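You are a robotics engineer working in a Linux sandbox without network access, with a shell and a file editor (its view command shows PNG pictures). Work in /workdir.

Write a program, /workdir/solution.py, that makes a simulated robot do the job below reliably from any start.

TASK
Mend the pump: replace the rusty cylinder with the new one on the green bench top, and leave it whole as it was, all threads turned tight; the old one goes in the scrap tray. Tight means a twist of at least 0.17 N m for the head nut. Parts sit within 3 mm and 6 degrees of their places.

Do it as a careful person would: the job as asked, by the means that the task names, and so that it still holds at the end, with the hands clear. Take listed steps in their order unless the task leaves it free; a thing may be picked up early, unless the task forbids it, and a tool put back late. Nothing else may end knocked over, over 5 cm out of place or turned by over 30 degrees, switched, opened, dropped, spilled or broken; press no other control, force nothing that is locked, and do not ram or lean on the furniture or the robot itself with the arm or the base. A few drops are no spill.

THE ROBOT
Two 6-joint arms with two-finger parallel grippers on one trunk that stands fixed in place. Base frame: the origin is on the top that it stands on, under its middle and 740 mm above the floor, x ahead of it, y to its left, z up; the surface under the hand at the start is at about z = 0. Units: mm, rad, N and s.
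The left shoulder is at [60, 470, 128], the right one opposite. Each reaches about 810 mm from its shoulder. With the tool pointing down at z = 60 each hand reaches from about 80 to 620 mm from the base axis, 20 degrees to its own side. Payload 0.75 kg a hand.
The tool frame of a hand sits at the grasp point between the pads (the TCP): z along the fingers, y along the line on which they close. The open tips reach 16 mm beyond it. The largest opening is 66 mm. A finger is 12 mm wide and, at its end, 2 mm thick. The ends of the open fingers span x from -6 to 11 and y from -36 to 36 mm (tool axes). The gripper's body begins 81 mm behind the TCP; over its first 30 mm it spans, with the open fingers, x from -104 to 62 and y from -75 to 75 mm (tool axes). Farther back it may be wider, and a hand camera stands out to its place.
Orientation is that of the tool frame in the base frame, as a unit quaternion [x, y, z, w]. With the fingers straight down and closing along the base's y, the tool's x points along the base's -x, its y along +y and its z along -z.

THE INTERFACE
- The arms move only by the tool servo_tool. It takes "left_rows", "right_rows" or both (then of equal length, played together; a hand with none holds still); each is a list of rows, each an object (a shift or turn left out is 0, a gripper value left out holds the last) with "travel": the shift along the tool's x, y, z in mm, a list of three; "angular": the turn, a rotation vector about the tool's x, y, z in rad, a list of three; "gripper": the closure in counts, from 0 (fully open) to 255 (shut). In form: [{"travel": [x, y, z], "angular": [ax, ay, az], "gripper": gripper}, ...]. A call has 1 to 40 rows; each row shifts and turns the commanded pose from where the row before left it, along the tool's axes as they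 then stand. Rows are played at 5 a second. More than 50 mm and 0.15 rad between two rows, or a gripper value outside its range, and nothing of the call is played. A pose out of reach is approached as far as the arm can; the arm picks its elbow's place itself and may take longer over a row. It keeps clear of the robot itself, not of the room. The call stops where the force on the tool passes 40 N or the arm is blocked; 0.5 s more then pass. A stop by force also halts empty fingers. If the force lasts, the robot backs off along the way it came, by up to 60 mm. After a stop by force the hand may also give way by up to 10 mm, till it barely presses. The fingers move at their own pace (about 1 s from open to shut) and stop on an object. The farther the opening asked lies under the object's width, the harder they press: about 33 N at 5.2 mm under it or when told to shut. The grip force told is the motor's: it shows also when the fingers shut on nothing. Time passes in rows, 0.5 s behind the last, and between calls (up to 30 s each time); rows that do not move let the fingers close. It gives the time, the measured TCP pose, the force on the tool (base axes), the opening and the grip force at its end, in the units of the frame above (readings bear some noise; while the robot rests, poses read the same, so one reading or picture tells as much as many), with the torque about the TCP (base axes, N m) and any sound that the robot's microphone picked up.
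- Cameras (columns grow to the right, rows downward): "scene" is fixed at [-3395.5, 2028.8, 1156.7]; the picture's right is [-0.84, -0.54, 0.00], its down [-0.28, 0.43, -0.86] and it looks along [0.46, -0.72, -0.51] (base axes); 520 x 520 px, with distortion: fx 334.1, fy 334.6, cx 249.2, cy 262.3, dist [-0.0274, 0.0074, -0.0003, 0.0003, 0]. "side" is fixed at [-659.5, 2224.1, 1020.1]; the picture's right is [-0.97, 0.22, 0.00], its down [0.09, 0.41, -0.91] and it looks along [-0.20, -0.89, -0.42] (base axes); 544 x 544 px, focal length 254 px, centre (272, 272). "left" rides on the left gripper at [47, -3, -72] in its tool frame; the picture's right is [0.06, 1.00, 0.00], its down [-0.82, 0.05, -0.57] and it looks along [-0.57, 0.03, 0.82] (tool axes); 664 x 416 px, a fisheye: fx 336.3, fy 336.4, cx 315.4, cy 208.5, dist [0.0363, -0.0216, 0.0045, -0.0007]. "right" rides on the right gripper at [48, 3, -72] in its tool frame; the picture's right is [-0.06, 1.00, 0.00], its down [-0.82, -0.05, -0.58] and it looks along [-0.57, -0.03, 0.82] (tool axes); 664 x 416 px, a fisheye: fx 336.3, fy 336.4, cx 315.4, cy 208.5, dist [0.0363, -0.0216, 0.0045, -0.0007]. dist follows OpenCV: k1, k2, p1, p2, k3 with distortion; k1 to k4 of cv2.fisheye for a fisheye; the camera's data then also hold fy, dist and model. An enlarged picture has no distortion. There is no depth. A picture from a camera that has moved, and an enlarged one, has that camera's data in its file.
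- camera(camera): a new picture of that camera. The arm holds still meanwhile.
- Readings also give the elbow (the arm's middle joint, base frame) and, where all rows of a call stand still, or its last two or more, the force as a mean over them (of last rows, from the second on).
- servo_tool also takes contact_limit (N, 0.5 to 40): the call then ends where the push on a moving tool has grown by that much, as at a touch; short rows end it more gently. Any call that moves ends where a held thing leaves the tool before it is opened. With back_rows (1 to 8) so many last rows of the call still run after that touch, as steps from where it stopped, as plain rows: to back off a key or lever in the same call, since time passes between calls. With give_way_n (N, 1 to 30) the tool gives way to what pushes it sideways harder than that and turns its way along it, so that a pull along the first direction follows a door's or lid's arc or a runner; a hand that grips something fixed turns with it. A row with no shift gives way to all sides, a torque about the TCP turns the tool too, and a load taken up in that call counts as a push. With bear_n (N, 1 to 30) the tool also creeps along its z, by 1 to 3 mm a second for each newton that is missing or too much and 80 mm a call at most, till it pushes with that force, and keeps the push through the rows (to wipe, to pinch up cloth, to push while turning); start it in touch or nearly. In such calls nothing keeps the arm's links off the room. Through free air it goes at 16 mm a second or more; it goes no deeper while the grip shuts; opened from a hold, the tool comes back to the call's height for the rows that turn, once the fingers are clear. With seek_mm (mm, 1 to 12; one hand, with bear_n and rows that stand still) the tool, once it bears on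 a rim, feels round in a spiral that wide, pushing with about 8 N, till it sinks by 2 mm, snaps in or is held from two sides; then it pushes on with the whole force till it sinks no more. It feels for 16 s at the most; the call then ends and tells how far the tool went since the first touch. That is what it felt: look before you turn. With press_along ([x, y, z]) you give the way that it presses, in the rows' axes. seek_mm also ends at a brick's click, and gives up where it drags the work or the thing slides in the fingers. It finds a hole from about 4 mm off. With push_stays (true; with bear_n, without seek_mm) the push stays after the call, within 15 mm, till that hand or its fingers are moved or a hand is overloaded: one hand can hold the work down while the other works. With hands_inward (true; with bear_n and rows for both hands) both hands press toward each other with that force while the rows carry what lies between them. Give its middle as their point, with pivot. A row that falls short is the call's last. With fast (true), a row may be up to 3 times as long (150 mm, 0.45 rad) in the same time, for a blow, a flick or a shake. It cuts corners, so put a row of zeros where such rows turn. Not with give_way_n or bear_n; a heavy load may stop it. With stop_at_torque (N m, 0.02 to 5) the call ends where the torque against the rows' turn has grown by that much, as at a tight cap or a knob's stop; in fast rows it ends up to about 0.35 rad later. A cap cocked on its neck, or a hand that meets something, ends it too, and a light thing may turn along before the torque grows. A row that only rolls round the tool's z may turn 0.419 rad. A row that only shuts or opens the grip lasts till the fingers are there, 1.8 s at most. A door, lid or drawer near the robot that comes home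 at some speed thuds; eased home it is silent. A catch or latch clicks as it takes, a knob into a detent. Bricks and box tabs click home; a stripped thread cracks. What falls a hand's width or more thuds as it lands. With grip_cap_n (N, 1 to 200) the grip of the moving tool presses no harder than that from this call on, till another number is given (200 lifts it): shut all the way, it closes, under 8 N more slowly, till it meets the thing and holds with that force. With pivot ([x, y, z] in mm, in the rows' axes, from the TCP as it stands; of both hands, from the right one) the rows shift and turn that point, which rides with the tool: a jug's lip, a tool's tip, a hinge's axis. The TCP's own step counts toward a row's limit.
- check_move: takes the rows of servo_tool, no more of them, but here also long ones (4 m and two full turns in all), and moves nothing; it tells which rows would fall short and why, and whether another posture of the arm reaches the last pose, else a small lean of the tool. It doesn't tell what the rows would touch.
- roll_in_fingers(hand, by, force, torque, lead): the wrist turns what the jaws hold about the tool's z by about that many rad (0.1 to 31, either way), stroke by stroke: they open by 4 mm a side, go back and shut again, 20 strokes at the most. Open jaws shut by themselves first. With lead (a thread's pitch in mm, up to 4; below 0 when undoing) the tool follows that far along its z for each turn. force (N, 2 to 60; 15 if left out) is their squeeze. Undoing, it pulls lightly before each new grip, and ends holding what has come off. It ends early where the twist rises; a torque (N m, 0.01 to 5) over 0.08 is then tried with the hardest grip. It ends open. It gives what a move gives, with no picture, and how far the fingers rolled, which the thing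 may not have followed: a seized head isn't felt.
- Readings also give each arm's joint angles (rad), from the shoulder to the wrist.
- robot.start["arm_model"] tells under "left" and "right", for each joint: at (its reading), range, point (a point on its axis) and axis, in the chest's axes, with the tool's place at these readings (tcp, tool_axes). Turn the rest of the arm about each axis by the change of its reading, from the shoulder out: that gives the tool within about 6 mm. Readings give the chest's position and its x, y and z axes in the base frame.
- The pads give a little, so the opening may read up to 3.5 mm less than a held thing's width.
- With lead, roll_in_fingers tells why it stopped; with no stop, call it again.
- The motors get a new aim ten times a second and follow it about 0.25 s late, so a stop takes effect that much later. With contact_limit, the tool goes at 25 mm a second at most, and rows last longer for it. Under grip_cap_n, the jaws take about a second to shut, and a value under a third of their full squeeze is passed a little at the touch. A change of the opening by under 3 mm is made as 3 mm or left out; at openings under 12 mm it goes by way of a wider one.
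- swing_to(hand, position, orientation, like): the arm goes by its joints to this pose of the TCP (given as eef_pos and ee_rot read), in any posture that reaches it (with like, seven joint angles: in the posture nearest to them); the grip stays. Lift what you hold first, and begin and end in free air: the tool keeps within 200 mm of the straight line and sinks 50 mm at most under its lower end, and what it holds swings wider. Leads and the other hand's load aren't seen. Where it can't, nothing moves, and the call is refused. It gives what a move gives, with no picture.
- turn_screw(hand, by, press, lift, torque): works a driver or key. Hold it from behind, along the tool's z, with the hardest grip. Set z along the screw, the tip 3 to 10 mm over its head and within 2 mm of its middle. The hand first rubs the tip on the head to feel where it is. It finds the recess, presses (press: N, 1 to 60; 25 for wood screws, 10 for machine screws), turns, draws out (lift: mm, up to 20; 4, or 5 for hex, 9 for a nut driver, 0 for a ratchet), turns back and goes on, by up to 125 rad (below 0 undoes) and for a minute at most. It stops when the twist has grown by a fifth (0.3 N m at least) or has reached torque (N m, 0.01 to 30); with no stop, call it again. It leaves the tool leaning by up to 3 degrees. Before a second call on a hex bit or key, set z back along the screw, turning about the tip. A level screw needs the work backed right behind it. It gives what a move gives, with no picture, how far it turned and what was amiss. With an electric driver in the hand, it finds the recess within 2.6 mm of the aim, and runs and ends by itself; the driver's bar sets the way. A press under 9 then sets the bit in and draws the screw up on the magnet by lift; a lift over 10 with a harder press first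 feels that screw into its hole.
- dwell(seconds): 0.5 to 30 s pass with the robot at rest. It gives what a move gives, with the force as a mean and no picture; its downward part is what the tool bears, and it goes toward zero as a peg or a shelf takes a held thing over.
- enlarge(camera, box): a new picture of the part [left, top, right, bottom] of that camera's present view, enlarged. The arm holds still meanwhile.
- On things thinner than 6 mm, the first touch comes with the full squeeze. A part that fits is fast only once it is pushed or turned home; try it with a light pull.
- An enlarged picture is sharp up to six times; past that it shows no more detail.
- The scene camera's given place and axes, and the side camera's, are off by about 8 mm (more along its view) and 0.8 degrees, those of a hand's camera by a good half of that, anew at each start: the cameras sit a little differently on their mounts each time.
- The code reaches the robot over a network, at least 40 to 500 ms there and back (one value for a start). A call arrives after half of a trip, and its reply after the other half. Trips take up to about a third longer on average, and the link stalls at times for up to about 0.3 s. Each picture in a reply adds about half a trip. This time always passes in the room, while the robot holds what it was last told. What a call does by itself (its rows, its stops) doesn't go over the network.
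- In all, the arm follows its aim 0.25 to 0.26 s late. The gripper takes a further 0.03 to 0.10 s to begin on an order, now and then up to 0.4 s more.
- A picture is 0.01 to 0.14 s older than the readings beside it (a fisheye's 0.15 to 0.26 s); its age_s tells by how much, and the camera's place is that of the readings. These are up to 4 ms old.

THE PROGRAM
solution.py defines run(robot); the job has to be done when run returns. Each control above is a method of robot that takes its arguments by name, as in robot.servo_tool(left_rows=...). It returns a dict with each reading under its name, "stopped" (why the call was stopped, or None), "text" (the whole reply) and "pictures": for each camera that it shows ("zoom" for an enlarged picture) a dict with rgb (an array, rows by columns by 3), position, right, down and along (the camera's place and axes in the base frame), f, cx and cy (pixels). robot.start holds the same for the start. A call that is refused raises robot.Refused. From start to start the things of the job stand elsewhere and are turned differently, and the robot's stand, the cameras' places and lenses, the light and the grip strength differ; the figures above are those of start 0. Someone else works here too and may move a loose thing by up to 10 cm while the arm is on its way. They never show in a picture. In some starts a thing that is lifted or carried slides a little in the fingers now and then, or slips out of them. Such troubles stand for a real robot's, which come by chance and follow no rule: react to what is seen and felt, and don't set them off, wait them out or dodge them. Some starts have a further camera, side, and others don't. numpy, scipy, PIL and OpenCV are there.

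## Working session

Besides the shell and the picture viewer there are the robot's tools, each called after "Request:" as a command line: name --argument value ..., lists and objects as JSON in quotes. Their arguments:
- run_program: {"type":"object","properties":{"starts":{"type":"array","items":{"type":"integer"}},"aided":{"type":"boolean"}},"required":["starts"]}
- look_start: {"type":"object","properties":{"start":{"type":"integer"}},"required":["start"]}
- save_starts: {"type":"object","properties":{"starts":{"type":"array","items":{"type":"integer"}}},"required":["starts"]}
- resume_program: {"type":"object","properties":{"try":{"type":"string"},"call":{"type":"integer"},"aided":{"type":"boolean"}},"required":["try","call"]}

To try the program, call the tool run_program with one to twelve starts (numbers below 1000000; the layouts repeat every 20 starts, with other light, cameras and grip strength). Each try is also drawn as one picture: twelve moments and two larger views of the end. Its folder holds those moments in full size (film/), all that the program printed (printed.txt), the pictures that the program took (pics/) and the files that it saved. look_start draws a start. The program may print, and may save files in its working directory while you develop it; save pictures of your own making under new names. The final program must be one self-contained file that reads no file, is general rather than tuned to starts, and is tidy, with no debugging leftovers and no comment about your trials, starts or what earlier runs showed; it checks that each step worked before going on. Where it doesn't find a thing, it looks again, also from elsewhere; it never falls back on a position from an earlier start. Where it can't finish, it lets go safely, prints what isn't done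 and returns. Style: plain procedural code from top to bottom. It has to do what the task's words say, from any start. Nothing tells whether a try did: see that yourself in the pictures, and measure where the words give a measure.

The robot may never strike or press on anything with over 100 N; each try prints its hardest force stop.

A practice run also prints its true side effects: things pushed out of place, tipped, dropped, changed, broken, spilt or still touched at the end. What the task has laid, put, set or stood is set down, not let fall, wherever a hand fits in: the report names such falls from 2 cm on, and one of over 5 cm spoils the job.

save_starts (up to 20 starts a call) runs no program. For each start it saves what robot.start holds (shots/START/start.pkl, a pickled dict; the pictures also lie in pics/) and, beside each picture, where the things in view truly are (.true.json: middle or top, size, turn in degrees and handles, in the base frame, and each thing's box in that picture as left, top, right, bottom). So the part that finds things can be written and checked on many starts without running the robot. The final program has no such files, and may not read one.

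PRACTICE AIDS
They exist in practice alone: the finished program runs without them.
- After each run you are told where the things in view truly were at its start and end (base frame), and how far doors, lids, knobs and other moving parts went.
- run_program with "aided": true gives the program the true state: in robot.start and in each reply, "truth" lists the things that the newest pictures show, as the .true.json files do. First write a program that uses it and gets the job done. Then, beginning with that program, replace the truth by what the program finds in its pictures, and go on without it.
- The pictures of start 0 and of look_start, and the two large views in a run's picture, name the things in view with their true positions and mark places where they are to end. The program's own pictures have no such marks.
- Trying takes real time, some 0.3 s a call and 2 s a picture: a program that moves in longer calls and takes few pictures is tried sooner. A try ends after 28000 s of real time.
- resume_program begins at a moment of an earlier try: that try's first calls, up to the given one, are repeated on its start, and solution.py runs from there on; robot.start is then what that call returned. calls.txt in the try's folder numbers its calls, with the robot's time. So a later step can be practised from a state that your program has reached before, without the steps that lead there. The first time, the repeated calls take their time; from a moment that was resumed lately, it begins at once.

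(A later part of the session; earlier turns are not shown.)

View /workdir/v/x.png

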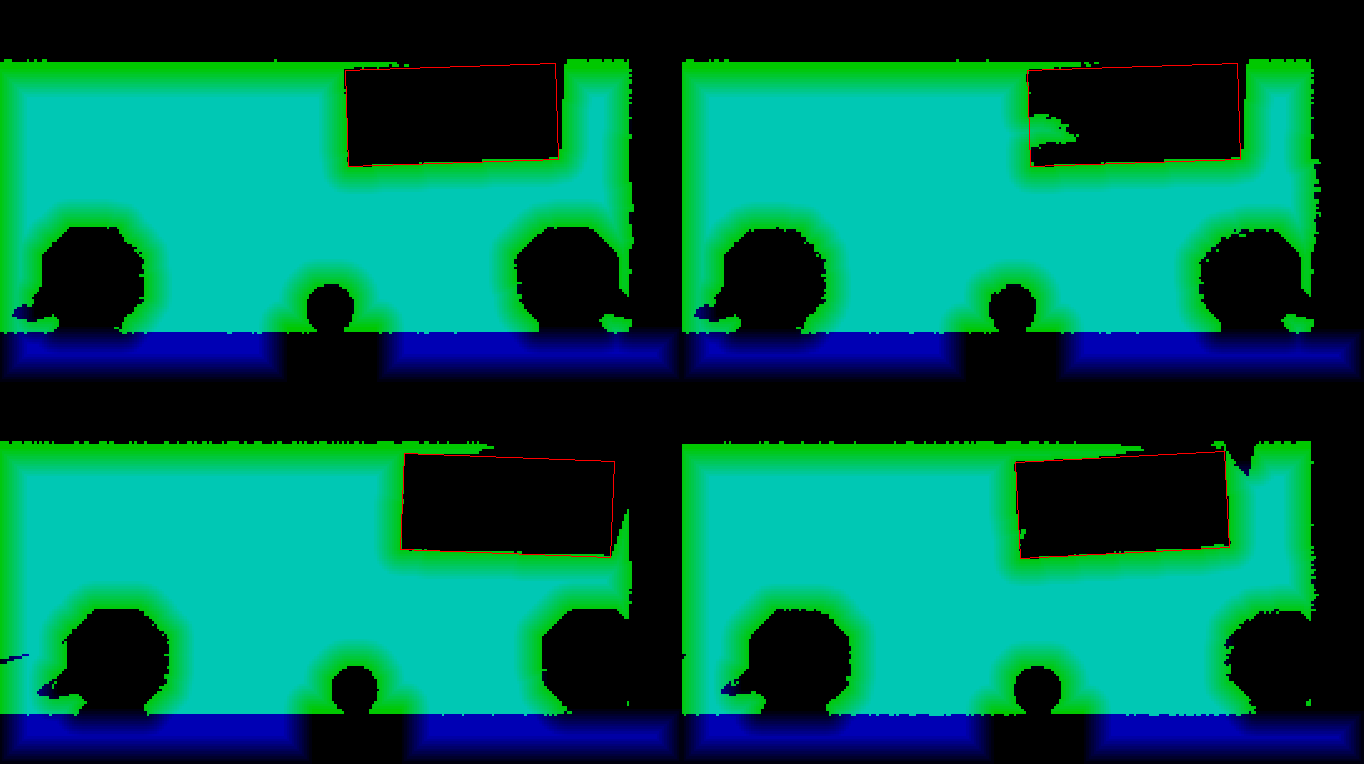

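View /workdir/v/y.png

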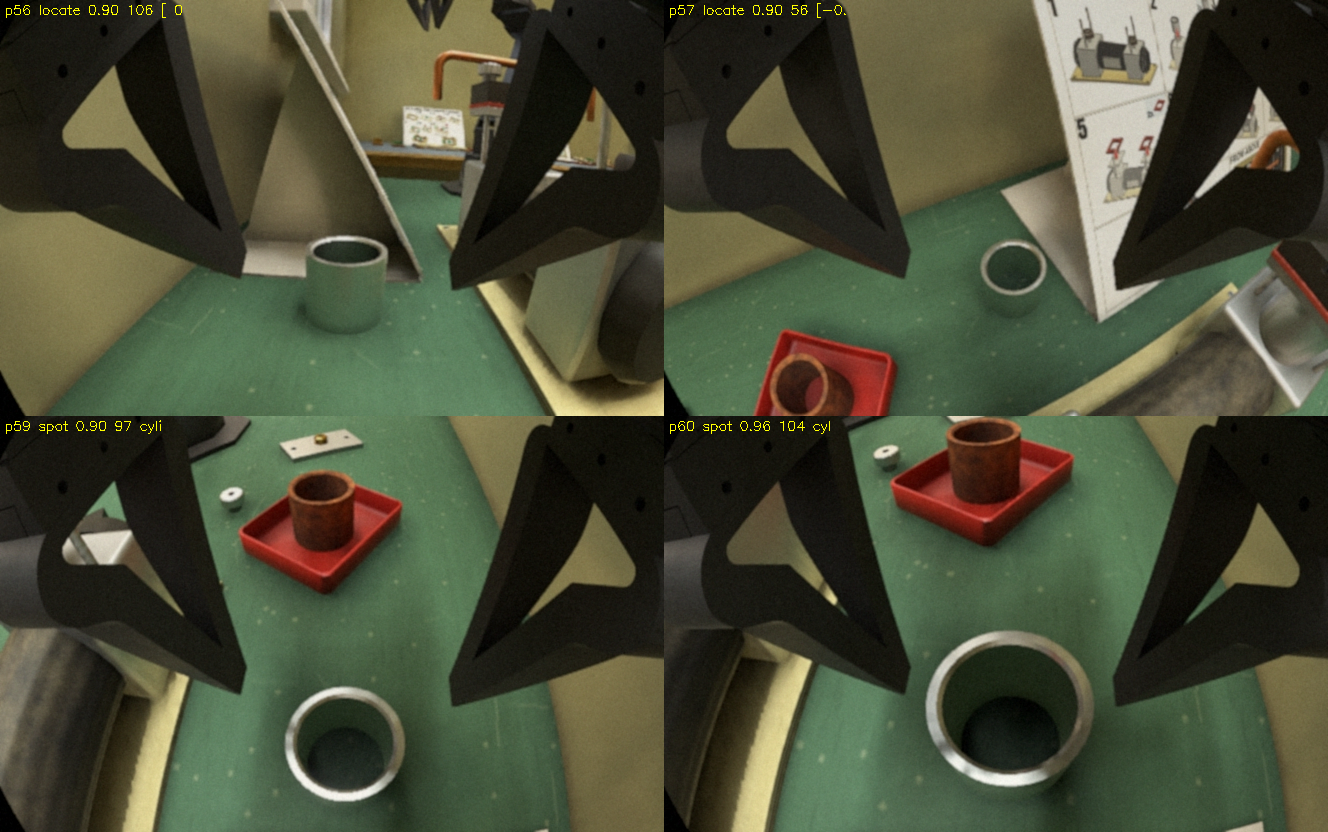

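```bash
cd /workdir && cat final.sh build.sh && wc -l src/*.py && grep -n "map_bench" src/*.py
```

```text
#!/bin/bash
# builds the clean solution.py
cd /workdir
cat src/[a-h]_*.py | grep -v '# DEV$' | cat -s > /tmp/final.py
python3 - <<'P'
import re
s="".join(open(f).read() for f in sorted(__import__('glob').glob('/workdir/src/[a-h]_*.py')))
s="".join(l for l in s.splitlines(True) if not l.rstrip().endswith('# DEV'))
s=re.sub(r'\n{4,}','\n\n\n',s).rstrip('\n')+'\n'
open('/workdir/solution.py','w').write(s)
P
python3 -m py_compile solution.py && grep -n "DEV\|say(\|trace(\|truth\|LAST" solution.py; wc -l solution.py; awk 'length>120{n++} END{print n" lines over 120"}' solution.py
#!/bin/bash
# usage: build.sh experiment.py
cd /workdir
cat src/[a-h]_*.py "$1" src/y_dev.py > solution.py && python3 -m py_compile solution.py
    86 src/a_geom.py
   252 src/b_shapes.py
   193 src/c_vision.py
   232 src/d_arm.py
   140 src/e_look.py
   227 src/f_survey.py
   191 src/f_tfind.py
   391 src/g_handle.py
   471 src/h_steps.py
   135 src/y_dev.py
  2318 total
src/f_survey.py:24:def map_bench(arm, pictures, things=()):
src/f_survey.py:223:                    map_bench(arm, pictures[-1:])
src/h_steps.py:419:        map_bench(arm, views[-1], [scene["body"]])
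src/h_steps.py:427:        map_bench(arms[0], [], [shape])
```

```bash
cd /workdir && cat src/f_survey.py
```

```text
# ---------------------------------------------------------------- the bench

CELL = 5
CELLS = np.stack(np.meshgrid(span(380, CELL) + 60, span(680, CELL), 0, indexing="ij"), -1)[:, :, 0]
HAND_BODY = np.array([(0, -45, -100, 36), (0, 45, -100, 36), (45, 0, -82, 20), (-78, 0, -110, 32), (-40, 0, -125, 32),
                      (0, 0, -150, 42), (0, 0, -205, 45)])


def colours(picture, points):
    """The colours at which points show; black where they do not."""
    pixels = project(picture, carry(inv(picture["eye"]), points))
    seen = in_view(picture, pixels)
    column, row = np.moveaxis(np.rint(pixels * seen[..., None]).astype(int), -1, 0)
    seen = seen & (picture["open"][row, column] > 0)
    return cv2.medianBlur(picture["rgb"], 5)[row, column] * seen[..., None].astype(float)


def greenness(picture):
    """How much greener than red each cell of the bench shows."""
    red, green, blue = np.moveaxis(colours(picture, CELLS), -1, 0)
    return green / (red + 1) * (green > 1.03 * blue) * (green > 30)


def map_bench(arm, pictures, things=()):
    """Note the cells that show bare or lie under things, and for each cell the distance to whatever else there is."""
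    bench, greens = arm["bench"], np.array([greenness(picture) for picture in pictures])
    if "green" not in arm:
        arm["green"] = np.percentile(greens[greens > 0], 85)
    bench["bare"] |= (greens > 0.88 * arm["green"]).any(0)
    for shape in things:
        bench["bare"] |= gap_to(shape, CELLS + (0, 0, 2)) < 22
    whole = cv2.morphologyEx(bench["bare"].astype(np.uint8), cv2.MORPH_CLOSE, np.ones((7, 7)))
    rear, front = np.flatnonzero(whole.sum(1) * CELL > 250)[[0, -1]]
    whole[front - 2:] = False
    whole[:rear + 2] = np.abs(CELLS[0, :, 1] - from_base(arm, np.eye(4))[1, 3]) > 90
    bench["free"] = cv2.distanceTransform(np.pad(whole, 1), cv2.DIST_L2, 5)[1:-1, 1:-1] * CELL
    bench["places"] = CELLS[rear + 10::3, ::3].reshape(-1, 3)
    bench["edge"], bench["wall"] = CELLS[[rear, front], 0, 0]


def free_at(arm, points):
    """How far points are from what is unknown, which counts as tall."""
    free = arm["bench"]["free"]
    cells = np.rint((points[..., :2] - CELLS[0, 0, :2]) / CELL).astype(int).clip(0, np.subtract(free.shape, 1))
    return free[cells[..., 0], cells[..., 1]]


def room_at(arm, points, *but):
    """How far points are from all things; each collision makes an arm keep farther from what is unknown."""
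    gaps = [gap_to(shape, points) for shape in present(arm["scene"], *but)]
    return np.min([free_at(arm, points) - 8 * arm["stops"], *gaps], 0)


def hand_balls(opening):
    """The hand as balls in the tool's axes: middles and radii."""
    tip = np.array([(x, y, TIP, 0) for x in (-1.2, 3.7, 8.7) for y in (0, 2.5)])
    root = np.array([(x, y, -45, 0) for x in (-24, 0, 22) for y in (6, 30)])
    finger = np.vstack([*np.linspace(tip, root, 7), (0, 24, -62, 26)]) + (0, opening / 2, 0, 0)
    return np.vstack([finger, finger * (1, -1, 1, 1), HAND_BODY])


def headroom(balls, poses):
    """How far above the bench balls that ride with the tool are at each of its poses."""
    return (carry(poses, balls[:, :3])[..., 2] - 1.15 * balls[:, 3]).min(-1)


def room_for(arm, balls, poses, *but):
    """How much room balls that ride with the tool have at each of its poses."""
    return (room_at(arm, carry(np.array(poses), balls[:, :3]), *but) - balls[:, 3]).min(1)


def rustiness(scene, pictures, side):
    """How much redder than green the wall of a head's cylinder shows."""
    wall = post(0, side * HEAD_Y, 27.8, range(CYLINDER_Z + 6, PLATE_Z - 8, 4))
    seen = np.vstack([colours(picture, wall[~hidden(wall, picture["eye"][:3, 3], present(scene))])
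                      for picture in pictures])
    seen = seen[seen.any(1)]
    return np.median((seen[:, 0] - seen[:, 1]) / seen.sum(1))


# ---------------------------------------------------------------- getting about

def from_base(arm, pose):
    return nudge(arm["calibration"][:6]) @ pose


def outwards(arm, places):
    """The level way from the shoulder to places."""
    return (places - carry(from_base(arm, np.eye(4)), arm["points"][0])) * (1, 1, 0)


def from_shoulder(arm, places):
    return norm(outwards(arm, places), axis=-1)


def heading(arm, pose):
    """The yaw of a pose, counted without a jump through all that the wrist can turn to."""
    return (yaw_of(pose) + arm["side"] + np.pi) % (2 * np.pi) - np.pi - arm["side"]


def between(arm, start, end):
    """Evenly spaced poses from one pose to another, turning the way that the wrist can."""
    yaws = heading(arm, start), heading(arm, end)
    first, last = (stepped(pose, np.eye(6)[5] * -yaw) for pose, yaw in zip((start, end), yaws))
    step = gap(first, last)
    count = int(max(norm(step[:3]) / 30, norm(step[3:]) / 0.12, abs(yaws[1] - yaws[0]) / 0.12)) + 1
    return [stepped(stepped(first, step * share), np.eye(6)[5] * np.interp(share, (0, 1), yaws))
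            for share in np.linspace(0, 1, count + 1)]


def balls_with(shape, grip, opening):
    """The hand with a part in it."""
    return np.vstack([hand_balls(opening), np.pad(carry(grip, shape["corners"]), ((0, 0), (0, 1)))])


def balls_of(arm):
    return balls_with(arm["load"], arm["grip"], arm["opening"]) if arm["load"] else hand_balls(66)


def raised(arm, pose, height):
    """A pose lifted to a height; far out the tool gets so high only if it leans."""
    if height <= pose[2, 3]:
        return pose
    pose = shifted(pose, z=height - pose[2, 3])
    axis = np.cross(outwards(arm, pose[:3, 3]), (0, 0, 1))
    for lean in (0, 0.15, 0.3, 0.45):
        leaned = stepped(pose, np.r_[0, 0, 0, lean * axis / norm(axis)])
        if joints_for(arm, shifted(leaned, z=15), arm["zero"]) is not None:
            return leaned
    return pose


def route(arm, start, end, balls, *but):
    """Poses that lead up, across and down again, clear of the wall and no higher than things are in the way."""
    if norm(end[:2, 3] - start[:2, 3]) < 20 and norm(gap(start, end)[3:]) < 0.2:
        return [end]
    for height in range(110, 300, 15):
        across = np.array(between(arm, raised(arm, start, height), raised(arm, end, height)))
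        front = (carry(across, balls[:, :3])[..., 0] + balls[:, 3]).max(1)
        across[:, 0, 3] -= (front + 18 - arm["bench"]["wall"]).clip(0)
        if room_for(arm, balls, across, *but).min() > 17:
            break
    return [*across, end]


def reachable(arm, poses):
    """Whether the hand gets through the poses, with its forearm off the things and clear of the robot itself."""
    path = joint_path(arm, poses, 45)
    if path is None:
        return False
    elbow, _, wrist = carry(from_base(arm, np.eye(4)), chain(arm, path[-1])[2][2:5])
    if min(gap_to(shape, np.linspace(elbow, wrist, 8)).min() for shape in present(arm["scene"])) < 45:
        return False
    rows = rows_through(arm, path[::-(len(path) // 12 + 1)][::-1], most=(1e3, 9))
    try:
        return "fall short" not in arm["robot"].check_move(**{arm["name"] + "_rows": rows})["text"]
    except arm["robot"].Refused:
        return False


def travel(arm, pose, pace=35, opening=None):
    move(arm, *route(arm, tool_pose(arm), pose, balls_of(arm)), pace=pace, opening=opening)


def stand_by(arm):
    """Take the hand up and out to its own side; where no straight way leads there, rear up and go by the joints."""
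    pose = from_base(arm, hand_at((230, arm["side"] * 340, 320), -arm["side"] * 0.6))
    if norm(gap(tool_pose(arm), pose)[:3]) > 25:
        way = route(arm, tool_pose(arm), pose, balls_of(arm))
        path = joint_path(arm, way, 45)
        if path is None:
            path = joint_path(arm, way[:1], 30) or [arm["joints"]]
            reared = path[-1] - np.eye(6)[1] * np.clip(path[-1][1] + 0.3, 0, 0.6)
            path += [*np.linspace(path[-1], reared, 10), *np.linspace(reared, joints_for(arm, pose, arm["zero"]), 30)]
        follow(arm, path)


def survey(arm):
    """Learn where the camera sits on the hand and the hand against the pump, and picture this side of the bench."""
    side = arm["side"]
    mounted = find_mount(arm, arm["robot"].start["pictures"][arm["name"]])
    for x, y, yaw in ((150, 190, 1.57), (170, 130, 1.2), (220, 200, 1.57), (130, 90, 0)):
        move(arm, hand_at((x, side * y, 325), -side * yaw), pace=45)
        picture = snapshot(arm)
        mounted = mounted or find_mount(arm, picture)
        place_eye(arm, picture)
        if mounted and find_pump(arm, picture):
            break
    else:
        raise Trouble(f"the {arm['name']} hand does not find the pump")
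    pictures = []
    for x, y, z, yaw in ((0, 170, 290, 1.57), (-10, 130, 290, 0.8), (-25, 110, 300, 0)):
        move(arm, hand_at((x, side * y, z), -side * yaw), pace=45)
        pictures.append(look(arm, wide=True))
    for x, y, yaw, lean in ((60, 260, 0, -0.4), (220, 200, 0, 0), (275, 400, 1, -0.2), (190, 300, 2.6, 0)):
        move(arm, from_base(arm, hand_at((x, side * y, 320), -side * yaw, lean)), pace=45)
        pictures.append(look(arm))
    stand_by(arm)
    return pictures


def look_around(arms, point, distances, count):
    """Pictures of a point from sides that lie as far apart as the hands' reach allows."""
    pictures = []
    for arm in sorted(arms, key=lambda arm: from_shoulder(arm, point)):
        sight = np.array((0.55, -0.25, 0.8) if arm["load"] else (0, -0.22, 1))
        poses = np.vstack([pose_of(point) @ ROUND[::2] @ hand_at((0, 0, 0), 0, lean)
                           @ pose_of(-carry(arm["mount"], sight * distance))
                           for distance in distances for lean in (-0.15, 0.1, 0.4, 0.7)])
        eyes = (poses @ arm["mount"])[:, :3, 3]
        blind = room_at(arm, np.linspace(point, eyes, 24)[2:]).min(0) <= 0
        worth = (room_for(arm, balls_of(arm), poses) > 20) * (1 - 0.7 * blind) * np.repeat([1, 0.7], len(poses) // 2)
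        worth *= DICE.uniform(0.8, 1, len(poses))
        apart = 400 - 0.1 * norm(poses[:, :3, 3] - tool_pose(arm)[:3, 3], axis=1)
        while len(pictures) < count and (apart * worth > 20).any():
            index = (apart * worth).argmax()
            worth[index] = 0
            if joints_for(arm, poses[index], arm["zero"]) is not None:
                stand_by(arm["other"])
                if reachable(arm, route(arm, tool_pose(arm), poses[index], balls_of(arm))):
                    travel(arm, poses[index], 45, None if arm["load"] else 66)
                    pictures.append(look(arm))
                    map_bench(arm, pictures[-1:])
                    apart = np.minimum(apart, norm(eyes - eyes[index], axis=1))
    return pictures
```

```bash
cd /workdir && cat src/h_steps.py
```

```text
# ---------------------------------------------------------------- nuts

STROKE = 3.8
SNUG, TIGHT = 0.08, 0.27


def rolls(angle):
    """Rows that turn the wrist alone, anticlockwise seen from above."""
    count = int(abs(angle) / 0.41) + 1
    return [{"angular": [0, 0, -angle / count]}] * count


def turn_wrist(arm, rows, **options):
    """Play rows that only roll and grip."""
    arm["aim"] = arm["aim"] - np.eye(6)[5] * sum(row["angular"][2] for row in rows if "angular" in row)
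    send(arm, rows, **options)


def rolls_to(arm, yaw):
    return rolls(yaw - heading(arm, tool_pose(arm)))


def first_yaw(arm):
    """Where an undoing stroke begins; the strokes keep the hand's bracket away from the trunk."""
    return -STROKE / 2 - 0.37 * arm["side"]


def on_stud(arm, nut, height):
    """A nut's pose so high over its seat, turned so that the camera sees the pump."""
    return upright(nut["seat"][:3, 3] + (0, 0, height), -arm["side"] * np.pi / 2)


def centre_on(arm, nut):
    """Set the open fingers round a nut, and look that it stands on its stud."""
    target = nut["pose"] @ pinch(nut)
    turn_wrist(arm, rolls_to(arm, heading(arm, target)))
    move(arm, target, pace=5)
    if not spot([look(arm)], arm["scene"], nut, 0.72):
        lose(nut)
        raise Setback("a nut does not stand on its stud")
    truth(LAST[0], nut)  # DEV
    settle(arm, target)


def unscrew(arm, nut):
    """Turn a nut off its stud, and end holding it above."""
    nut["pose"], nut["state"] = upright(nut["pose"][:3, 3], first_yaw(arm)), "fixed"
    close_in(arm, nut, pinch(nut), nut["width"])
    nut["state"], loose = "loose", counts(nut["width"] + 10)
    for strokes in (11, 3, 3):
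        for _ in range(strokes):
            turn_wrist(arm, [{"gripper": 255}, *rolls(STROKE), {}, {"gripper": loose}, *rolls(-STROKE)])
        nut["pose"] = on_stud(arm, nut, THREAD)
        centre_on(arm, nut)
        grab(arm, nut, pinch(nut), nut["width"])
        held = tool_pose(arm)
        for pull in (5, 8):
            move(arm, shifted(held, z=pull), pace=2, free=False)
            say("  pull", mm(gap(held, tool_pose(arm))), slack(arm))  # DEV
            if tool_pose(arm)[2, 3] > held[2, 3] + pull / 2:
                nut["screwed"] = False
                lift_off(arm)
                return
        move(arm, held, pace=2, free=False)
        let_go(arm)
        move(arm, on_stud(arm, nut, THREAD / 2) @ pinch(nut), pace=5)
        turn_wrist(arm, rolls_to(arm, first_yaw(arm)))
    raise Setback("a nut does not come off")


def start_nut(arm, nut):
    """Set the held nut on its stud and run it down to about a turn above its seat."""
    bring_over(arm, on_stud(arm, nut, STUD_TOP - NUT_Z), 20)
    put_on(arm, on_stud(arm, nut, THREAD), STUD_TOP, 1)
    let_go(arm)
    nut["screwed"], nut["twists"], loose = True, [], counts(nut["width"] + 10)
    for stroke in range(10):
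        if stroke % 3 == 0:
            nut["pose"] = on_stud(arm, nut, THREAD - PITCH * (stroke + 0.5) * STROKE / (2 * np.pi))
            centre_on(arm, nut)
        if stroke < 9:
            turn_wrist(arm, [*rolls_to(arm, first_yaw(arm) + STROKE), {"gripper": 255}])
            turn_wrist(arm, [*rolls(-STROKE), {}, {"gripper": loose}], stop_at_torque=0.2)


def twist(arm):
    """The torque with which the work resists a clockwise turn of the wrist."""
    name, reply = arm["name"], arm["reply"]
    return -Rotation.from_quat(reply[name + "_ee_rot"]).as_matrix()[:, 2] @ reply[name + "_ft_torque"]


def drawn_down(arm, nut):
    """Look from two sides whether a nut is down on the cover."""
    pictures, nut["pose"] = [], on_stud(arm, nut, 0)
    draw_back(arm, 45)
    for yaw in (0.9, 2.2):
        turn_wrist(arm, [*rolls_to(arm, -arm["side"] * yaw), {}, {}])
        pictures.append(look(arm))
    return spot(pictures, arm["scene"], nut) and seated(nut)


def tighten(arm, nut, goal):
    """Turn a nut on in small steps until the twist is so much over that of free running, and look that it is down."""
    twists, rise, snug = nut["twists"], 0, bool(nut["twists"])
    for _ in range(5):
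        turn_wrist(arm, rolls_to(arm, first_yaw(arm) + STROKE))
        set_fingers(arm, 0)
        while rise < goal and heading(arm, tool_pose(arm)) > first_yaw(arm):
            turn_wrist(arm, rolls(-0.07 if snug or rise > 0.16 else -0.15 if rise > 0.07 else -0.3))
            twists.append(twist(arm))
            rise = np.mean(twists[-2:]) - min(np.median(twists[:9]), 0.1)
        say("tighten", np.round(twists, 2), arm["opening"])  # DEV
        set_fingers(arm, nut["width"] + 16)
        if rise >= goal:
            break
    if rise < goal or not drawn_down(arm, nut):
        nut["pose"] = on_stud(arm, nut, 0)
        raise Setback("a nut does not draw down")
    nut["state"] = "fixed"


# ---------------------------------------------------------------- the steps

PIPE_LEAN = 0.25


def fetch(arm, shape):
    """Pick a part up by its usual hold."""
    make_ready(arm, shape)
    if shape.get("screwed"):
        unscrew(arm, shape)
    else:
        pick_up(arm, shape, pinch(shape))


def on_pump(shape):
    return shape["state"] != "riding" and carry(shape["pose"], shape["corners"])[:, 2].max() > CYLINDER_Z + 5


def put_aside(arm, shape):
    if shape.get("screwed"):
        shape["pose"] = on_stud(arm, shape, 0)
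    make_ready(arm, shape)
    if on_pump(shape):
        place = first_deliverable(arm, shape, pinch(shape), free_places(arm, shape, pinch(shape)))
        if place is None:
            raise Trouble(f"there is no free place for the {shape['kind']}")
        fetch(arm, shape)
        bring_over(arm, place)
        set_down(arm, place)


def pipe_rests(side, lying):
    """The poses of the pipe with its bar across the nuts of a head."""
    return [shifted(turn @ lying, *((0, side * HEAD_Y, NUT_Z + NUT_H + 5) - (turn @ lying)[:3, 3])) for turn in TWOFOLD]


def park_pipe(near, far):
    """Pull the pipe out of both ports, or take it from where it has fallen, and hang it on the good head's nuts."""
    pipe, side = far["scene"]["pipe"], far["side"]
    rest = pipe_rests(side, np.eye(4))[0]
    for _ in range(4):
        miss = np.abs(pipe["pose"][:3, 3] - rest[:3, 3])
        if not pipe["tumbled"] and (miss < (20, 10, 4)).all() and abs(pipe["pose"][1, 0]) < 0.3:
            return
        if seated(pipe):
            pipe["pose"] = upright(pipe["pose"][:3, 3], -side * np.pi / 2)
            pick_up(far, pipe, pinch(pipe, PIPE_LEAN))
            move(far, shifted(tool_pose(far), y=side * 50, z=10))
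            bring_over(far, rest, 12)
            set_down(far, rest)
        elif not set_right((far, near), pipe, np.eye(3)[2], lambda arm, hold, lying: pipe_rests(side, lying)):
            rearrange(far, pipe)
    raise Setback("the pipe does not come to hang")


def strip_head(near, far):
    """Put the parts above the rusty cylinder on the bench."""
    scene, side = near["scene"], near["side"]
    nuts = [("nut", side, end) for end in (-1, 1)]
    for name in nuts + [(kind, side) for kind in ("cover", "gasket", "valve", "plate")]:
        if on_pump(scene[name]):
            put_aside(near, scene[name])


def scrap_cylinder(near, far):
    """Take the rusty cylinder off its piston and stand it in the tray."""
    old, tray = near["scene"]["cylinder", near["side"]], near["scene"]["tray"]
    if (np.abs(carry(inv(tray["pose"]), middle_of(old))) < (35, 25, 36)).all():
        return
    uncover(near, tray)
    make_ready(near, old)
    poses = upright((*tray["pose"][:2, 3], 4)) @ ROUND
    rooms = room_for(near, hand_balls(66), poses @ pinch(old), old)
    order = np.argsort([abs(heading(near, pose)) - room for pose, room in zip(poses, rooms.clip(max=20))])
    place = first_deliverable(near, old, pinch(old), list(poses[order]))
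    if place is None:
        raise Trouble("the tray is out of reach")
    fetch(near, old)
    bring_over(near, place, 90)
    confirm(near, tray)
    set_down(near, upright((*tray["pose"][:2, 3], 4), yaw_of(place)))


def cylinder_way(arm, seat):
    """A cylinder comes down beside the studs and passes between them, with the fingers above their tops."""
    beside = shifted(seat, y=arm["side"] * 75)
    return [shifted(beside, z=STUD_TOP + 20 - CYLINDER_Z), shifted(beside, z=68), shifted(seat, z=68)]


def plan_cylinder(arms, new):
    """Choose the hand, its lean and its yaws with which the new cylinder gets from the bench onto the piston."""
    options = []
    for arm in () if new["tumbled"] else arms:
        for lean in (0, 0.2, 0.35, 0.5, 0.6):
            hold = pinch(new, lean)
            seat = upright(new["seat"][:3, 3], -arm["side"] * 0.6 * (lean > 0))
            way = [pose @ hold for pose in (*cylinder_way(arm, seat), seat)]
            if any(joints_for(arm, pose, arm["joints"]) is None for pose in way):
                continue
            poses = upright(new["pose"][:3, 3]) @ ROUND
            rooms = room_for(arm, hand_balls(66), poses @ hold, new)
            for index in np.argsort([5 * abs(heading(arm, pose) + arm["side"]) for pose in poses] - rooms.clip(max=35)):
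                start = shifted(poses[index] @ hold, z=30)
                if rooms[index] > 0 and joints_for(arm, start, arm["joints"]) is not None and reachable(arm, [
                        *approach(arm, {**new, "pose": poses[index]}, hold),
                        *route(arm, start, way[0], balls_with(new, inv(hold), 66), new), *way[1:]]):
                    merit = min(rooms[index], 20) - 30 * lean + 5 * (arm is arms[0])
                    options.append((merit, arm, hold, poses[index], seat))
                    say("  option", arm["name"], lean, round(rooms[index]), round(np.degrees(yaw_of(poses[index]))))  # DEV
                    break
    return max(options, key=lambda option: option[0])[1:] if options else None


def fit_cylinder(near, far):
    """Bring the new cylinder onto the piston."""
    new = near["scene"]["new"]
    if seated(new):
        return
    uncover(near, new)
    plan = plan_cylinder((near, far), new)
    if plan is None:
        rearrange(near, new)
        raise Setback("the new cylinder had to be stood elsewhere")
    arm, hold, new["pose"], seat = plan
    pick_up(arm, new, hold)
    first, *way = cylinder_way(arm, seat)
    bring_over(arm, first, 0)
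    for pose in way:
        check_grip(arm)
        move(arm, with_load(arm, pose), pace=12)
    put_on(arm, seat, PISTON_TOP - 1)
    leave_seated(arm)
    move(arm, shifted(tool_pose(arm), y=arm["side"] * 50, z=60))


def build_head(near, far):
    """Put the valve plate, the valve, the gasket and the cover back; the last two then serve as landmarks."""
    entries = {"plate": STUD_TOP - 1, "valve": PLATE_Z + 4, "gasket": STUD_TOP - 1, "cover": STUD_TOP - 5}
    for kind, entry in entries.items():
        shape = near["scene"][kind, near["side"]]
        if shape["state"] != "riding" and not seated(shape):
            fetch(near, shape)
            bring_over(near, upright((*shape["seat"][:2, 3], entry)), 20)
            put_on(near, shape["seat"], entry)
            leave_seated(near)
        if kind in ("cover", "gasket") and shape["state"] == "loose":
            within_play = norm((shape["pose"] - shape["seat"])[:2, 3]) < 1.5
            shape.update(state="fixed", pose=shape["pose" if within_play else "seat"])


def fit_nuts(near, far):
    """Bring both nuts down on the cover before either is made tight."""
    for end, goal in ((-1, SNUG), (1, TIGHT), (-1, TIGHT)):
        nut = near["scene"]["nut", near["side"], end]
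        reached = nut.get("reached", 0)
        if reached < goal:
            nut["reached"] = 0
            if reached:
                close_in(near, nut, pinch(nut), nut["width"])
            else:
                fetch(near, nut)
                start_nut(near, nut)
            tighten(near, nut, goal)
            nut["reached"] = goal


def watch_pipe(arm):
    """Two pictures of the ports from either side of the pump."""
    side, pictures = arm["side"], []
    views = [hand_at((-90, side * 200, 300), -side * 1.15, 0.55), hand_at((110, side * 200, 300), -side * 2.1, 0.5)]
    for view in sorted(views, key=lambda view: norm(gap(tool_pose(arm), view)[:3])):
        if norm(gap(tool_pose(arm), view)[:3]) > 20:
            move(arm, *between(arm, tool_pose(arm), view), pace=45)
        pictures.append(look(arm))
    return pictures


def fit_pipe(near, far):
    """One hand brings the pipe over the ports while the other watches its legs."""
    scene, side = far["scene"], far["side"]
    pipe = scene["pipe"]
    ports = np.array([scene["gasket", end]["pose"][:2, 3] for end in (side, -side)])
    seat = upright((*ports.mean(0), PIPE_Z), np.arctan2(*(ports[1] - ports[0])[::-1]))
    if seated(pipe):
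        return
    park_pipe(near, far)
    pipe["pose"] = max(pipe["pose"] @ TWOFOLD, key=lambda pose: pose[0, 0])
    pick_up(far, pipe, pinch(pipe, PIPE_LEAN))
    high = shifted(seat, z=STUD_TOP + 22 + LEG - PIPE_Z)
    bring_over(far, shifted(high, y=side * 50), 0)
    move(far, with_load(far, high))
    put_on(far, seat, PORT_TOP + LEG, 12, lambda: watch_pipe(near))
    let_go(far)
    draw_back(far)
    pipe["pose"] = seat
    if not (spot(watch_pipe(near), scene, pipe) and seated(pipe)):
        lose(pipe)
        raise Setback("the pipe does not sit right")


# ---------------------------------------------------------------- the job

def withdraw(arm):
    """Take a hand out of whatever it was at."""
    tool = tool_pose(arm)
    if tool[2, 3] < 280 and min(room_for(arm, balls_of(arm), [tool]), headroom(balls_of(arm), tool)) < 20:
        if arm["load"]:
            lift_off(arm)
        else:
            set_fingers(arm, min(arm["opening"] + 14, 66))
            follow(arm, joint_path(arm, [retreat(arm, tool, 50)], 12) or [arm["joints"]] * 2)
    stand_by(arm)


def lay_down(arm):
    """Put down what a hand holds, as level as it can be without a new grip."""
    load, hold = arm["load"], inv(arm["grip"])
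    check_grip(arm)
    if load["kind"] == "pipe" and not load["tumbled"]:
        places = pipe_rests(-rusty_side(arm["scene"]), np.eye(4))
    else:
        places = free_places(arm, load, hold, hand_at((0, 0, 0)) @ arm["grip"] if load["tumbled"] else np.eye(4))
    place = first_deliverable(arm, load, hold, places)
    if place is None:
        raise Trouble(f"there is no free place for the {load['kind']}")
    bring_over(arm, place)
    set_down(arm, place)


def find_again(arms, shape):
    """Search for a lost thing; a gasket or a valve may be hidden by the part that fell with it."""
    scene, point = arms[0]["scene"], middle_of(shape)
    mate = scene.get(({"gasket": "cover", "valve": "plate"}.get(shape["kind"]), arms[0]["side"]))
    if shape["kind"] == "valve":
        with_mate = in_pocket(look_around(arms, middle_of(shape, mate["pose"]), (230, 300), 3), scene, shape, mate)
    else:
        with_mate = shape["kind"] == "gasket" and seated(mate)
    if with_mate:
        shape.update(pose=mate["pose"], state="loose", tumbled=mate["tumbled"])
    elif not hunt(arms, shape, point):
        covered = mate and (shape["kind"] == "gasket" or mate["tumbled"])
        if covered:
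            point = middle_of(mate)
            rearrange(arms[0], mate)
        if not (covered and hunt(arms, shape, point)):
            hunt_everywhere(arms, shape)
    together = mate and norm(middle_of(shape) - middle_of(shape, mate["pose"])) < 2
    if together and not (shape["tumbled"] or mate["tumbled"]):
        stack(*((shape, mate) if shape["kind"] == "gasket" else (mate, shape)))
    if shape["kind"] == "nut":
        shape["screwed"] = on_pump(shape) and not shape["tumbled"] and norm((shape["pose"] - shape["seat"])[:2, 3]) < 4


def recover(arms):
    """Get both hands clear, put what they hold where nothing lost may lie, and find all that is lost."""
    things = sorted(arms[0]["scene"].values(), key=lambda shape: shape["kind"] in ("gasket", "valve"))
    for arm in arms:
        withdraw(arm)
    for arm in arms:
        if arm["load"]:
            for shape in things:
                if shape["state"] == "lost":
                    hunt(arms, shape, middle_of(shape))
            stand_by(arm["other"])
            lay_down(arm)
    for shape in things:
        if shape["state"] == "lost":
            find_again(arms, shape)
    for arm in arms:
        stand_by(arm)


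def persist(step, arms):
    """Do a step, and after each setback take it up again from how things then are.

    The step is given the arm near the rusty head and then the far one.
    """
    arms = sorted(arms, key=lambda arm: arm["side"] != rusty_side(arm["scene"]))
    for attempt in range(15):
        try:
            if attempt:
                recover(arms)
            return step(*arms)
        except Setback as setback:
            print(f"Setback: {setback}.")
            say("SETBACK", step.__name__, setback)  # DEV
            checkpoint(f"call{DEV['calls']}", arms)  # DEV
    raise Trouble("there were too many setbacks")


def take_stock(*arms):
    """Find the pump, its rusty head, the tray and the new cylinder."""
    scene, views = arms[0]["scene"], []
    for arm in arms:
        stand_by(arm)
    for arm in arms:
        views.append(survey(arm))
        map_bench(arm, views[-1], [scene["body"]])
    set_origin(arms[0])  # DEV
    old = scene["cylinder", max((-1, 1), key=lambda side: rustiness(scene, views[0] + views[1], side))]
    old["warm"] = True
    for name, shape in (("tray", tray_shape(np.eye(4))), ("new", {**cylinder_shape(old["seat"]), "mirrors": True})):
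        scene[name], shape["state"] = shape, "lost"
        if not any(see_standing(scene, pictures, shape) for pictures in (views[0] + views[1], *views)):
            hunt_everywhere(arms, shape)
        map_bench(arms[0], [], [shape])


def new_arms(robot):
    scene = whole_pump()
    bench = {"bare": np.zeros(CELLS.shape[:2], bool), "free": np.zeros(CELLS.shape[:2]), "wall": np.inf}
    arms = [new_arm(robot, name, scene, bench) for name in ("left", "right")]
    arms[0]["other"], arms[1]["other"] = arms[::-1]
    DEV["arms"] = arms  # DEV
    return arms


def clear_hand(arm):
    """Take a hand away from the work; what it still holds goes to a free place, or else down until it touches."""
    for attempt in range(3):
        try:
            withdraw(arm)
            if arm["load"] and attempt == 0:
                lay_down(arm)
            elif arm["load"]:
                rows = rows_through(arm, joint_path(arm, [shifted(tool_pose(arm), z=-300)], 10) or [])
                note_readings(arm, arm["robot"].servo_tool(**{arm["name"] + "_rows": rows[:40]}, contact_limit=12))
                arm["aim"] = arm["joints"]
                let_go(arm)
            return withdraw(arm)
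        except Exception as error:
            print(f"The {arm['name']} hand is not yet clear: {error}.")


def run(robot):
    arms = new_arms(robot)
    steps = [take_stock, park_pipe, strip_head, scrap_cylinder, fit_cylinder, build_head, fit_nuts, fit_pipe]
    try:
        while steps:
            persist(steps[0], arms)
            checkpoint(steps[0].__name__, arms)  # DEV
            del steps[0]
        print("The pump is mended.")
    except Exception as error:
        say(traceback.format_exc())  # DEV
        print(f"Stopped: {error}. Not done: " + ", ".join(step.__name__.replace("_", " ") for step in steps) + ".")
    for arm in arms:
        clear_hand(arm)
```

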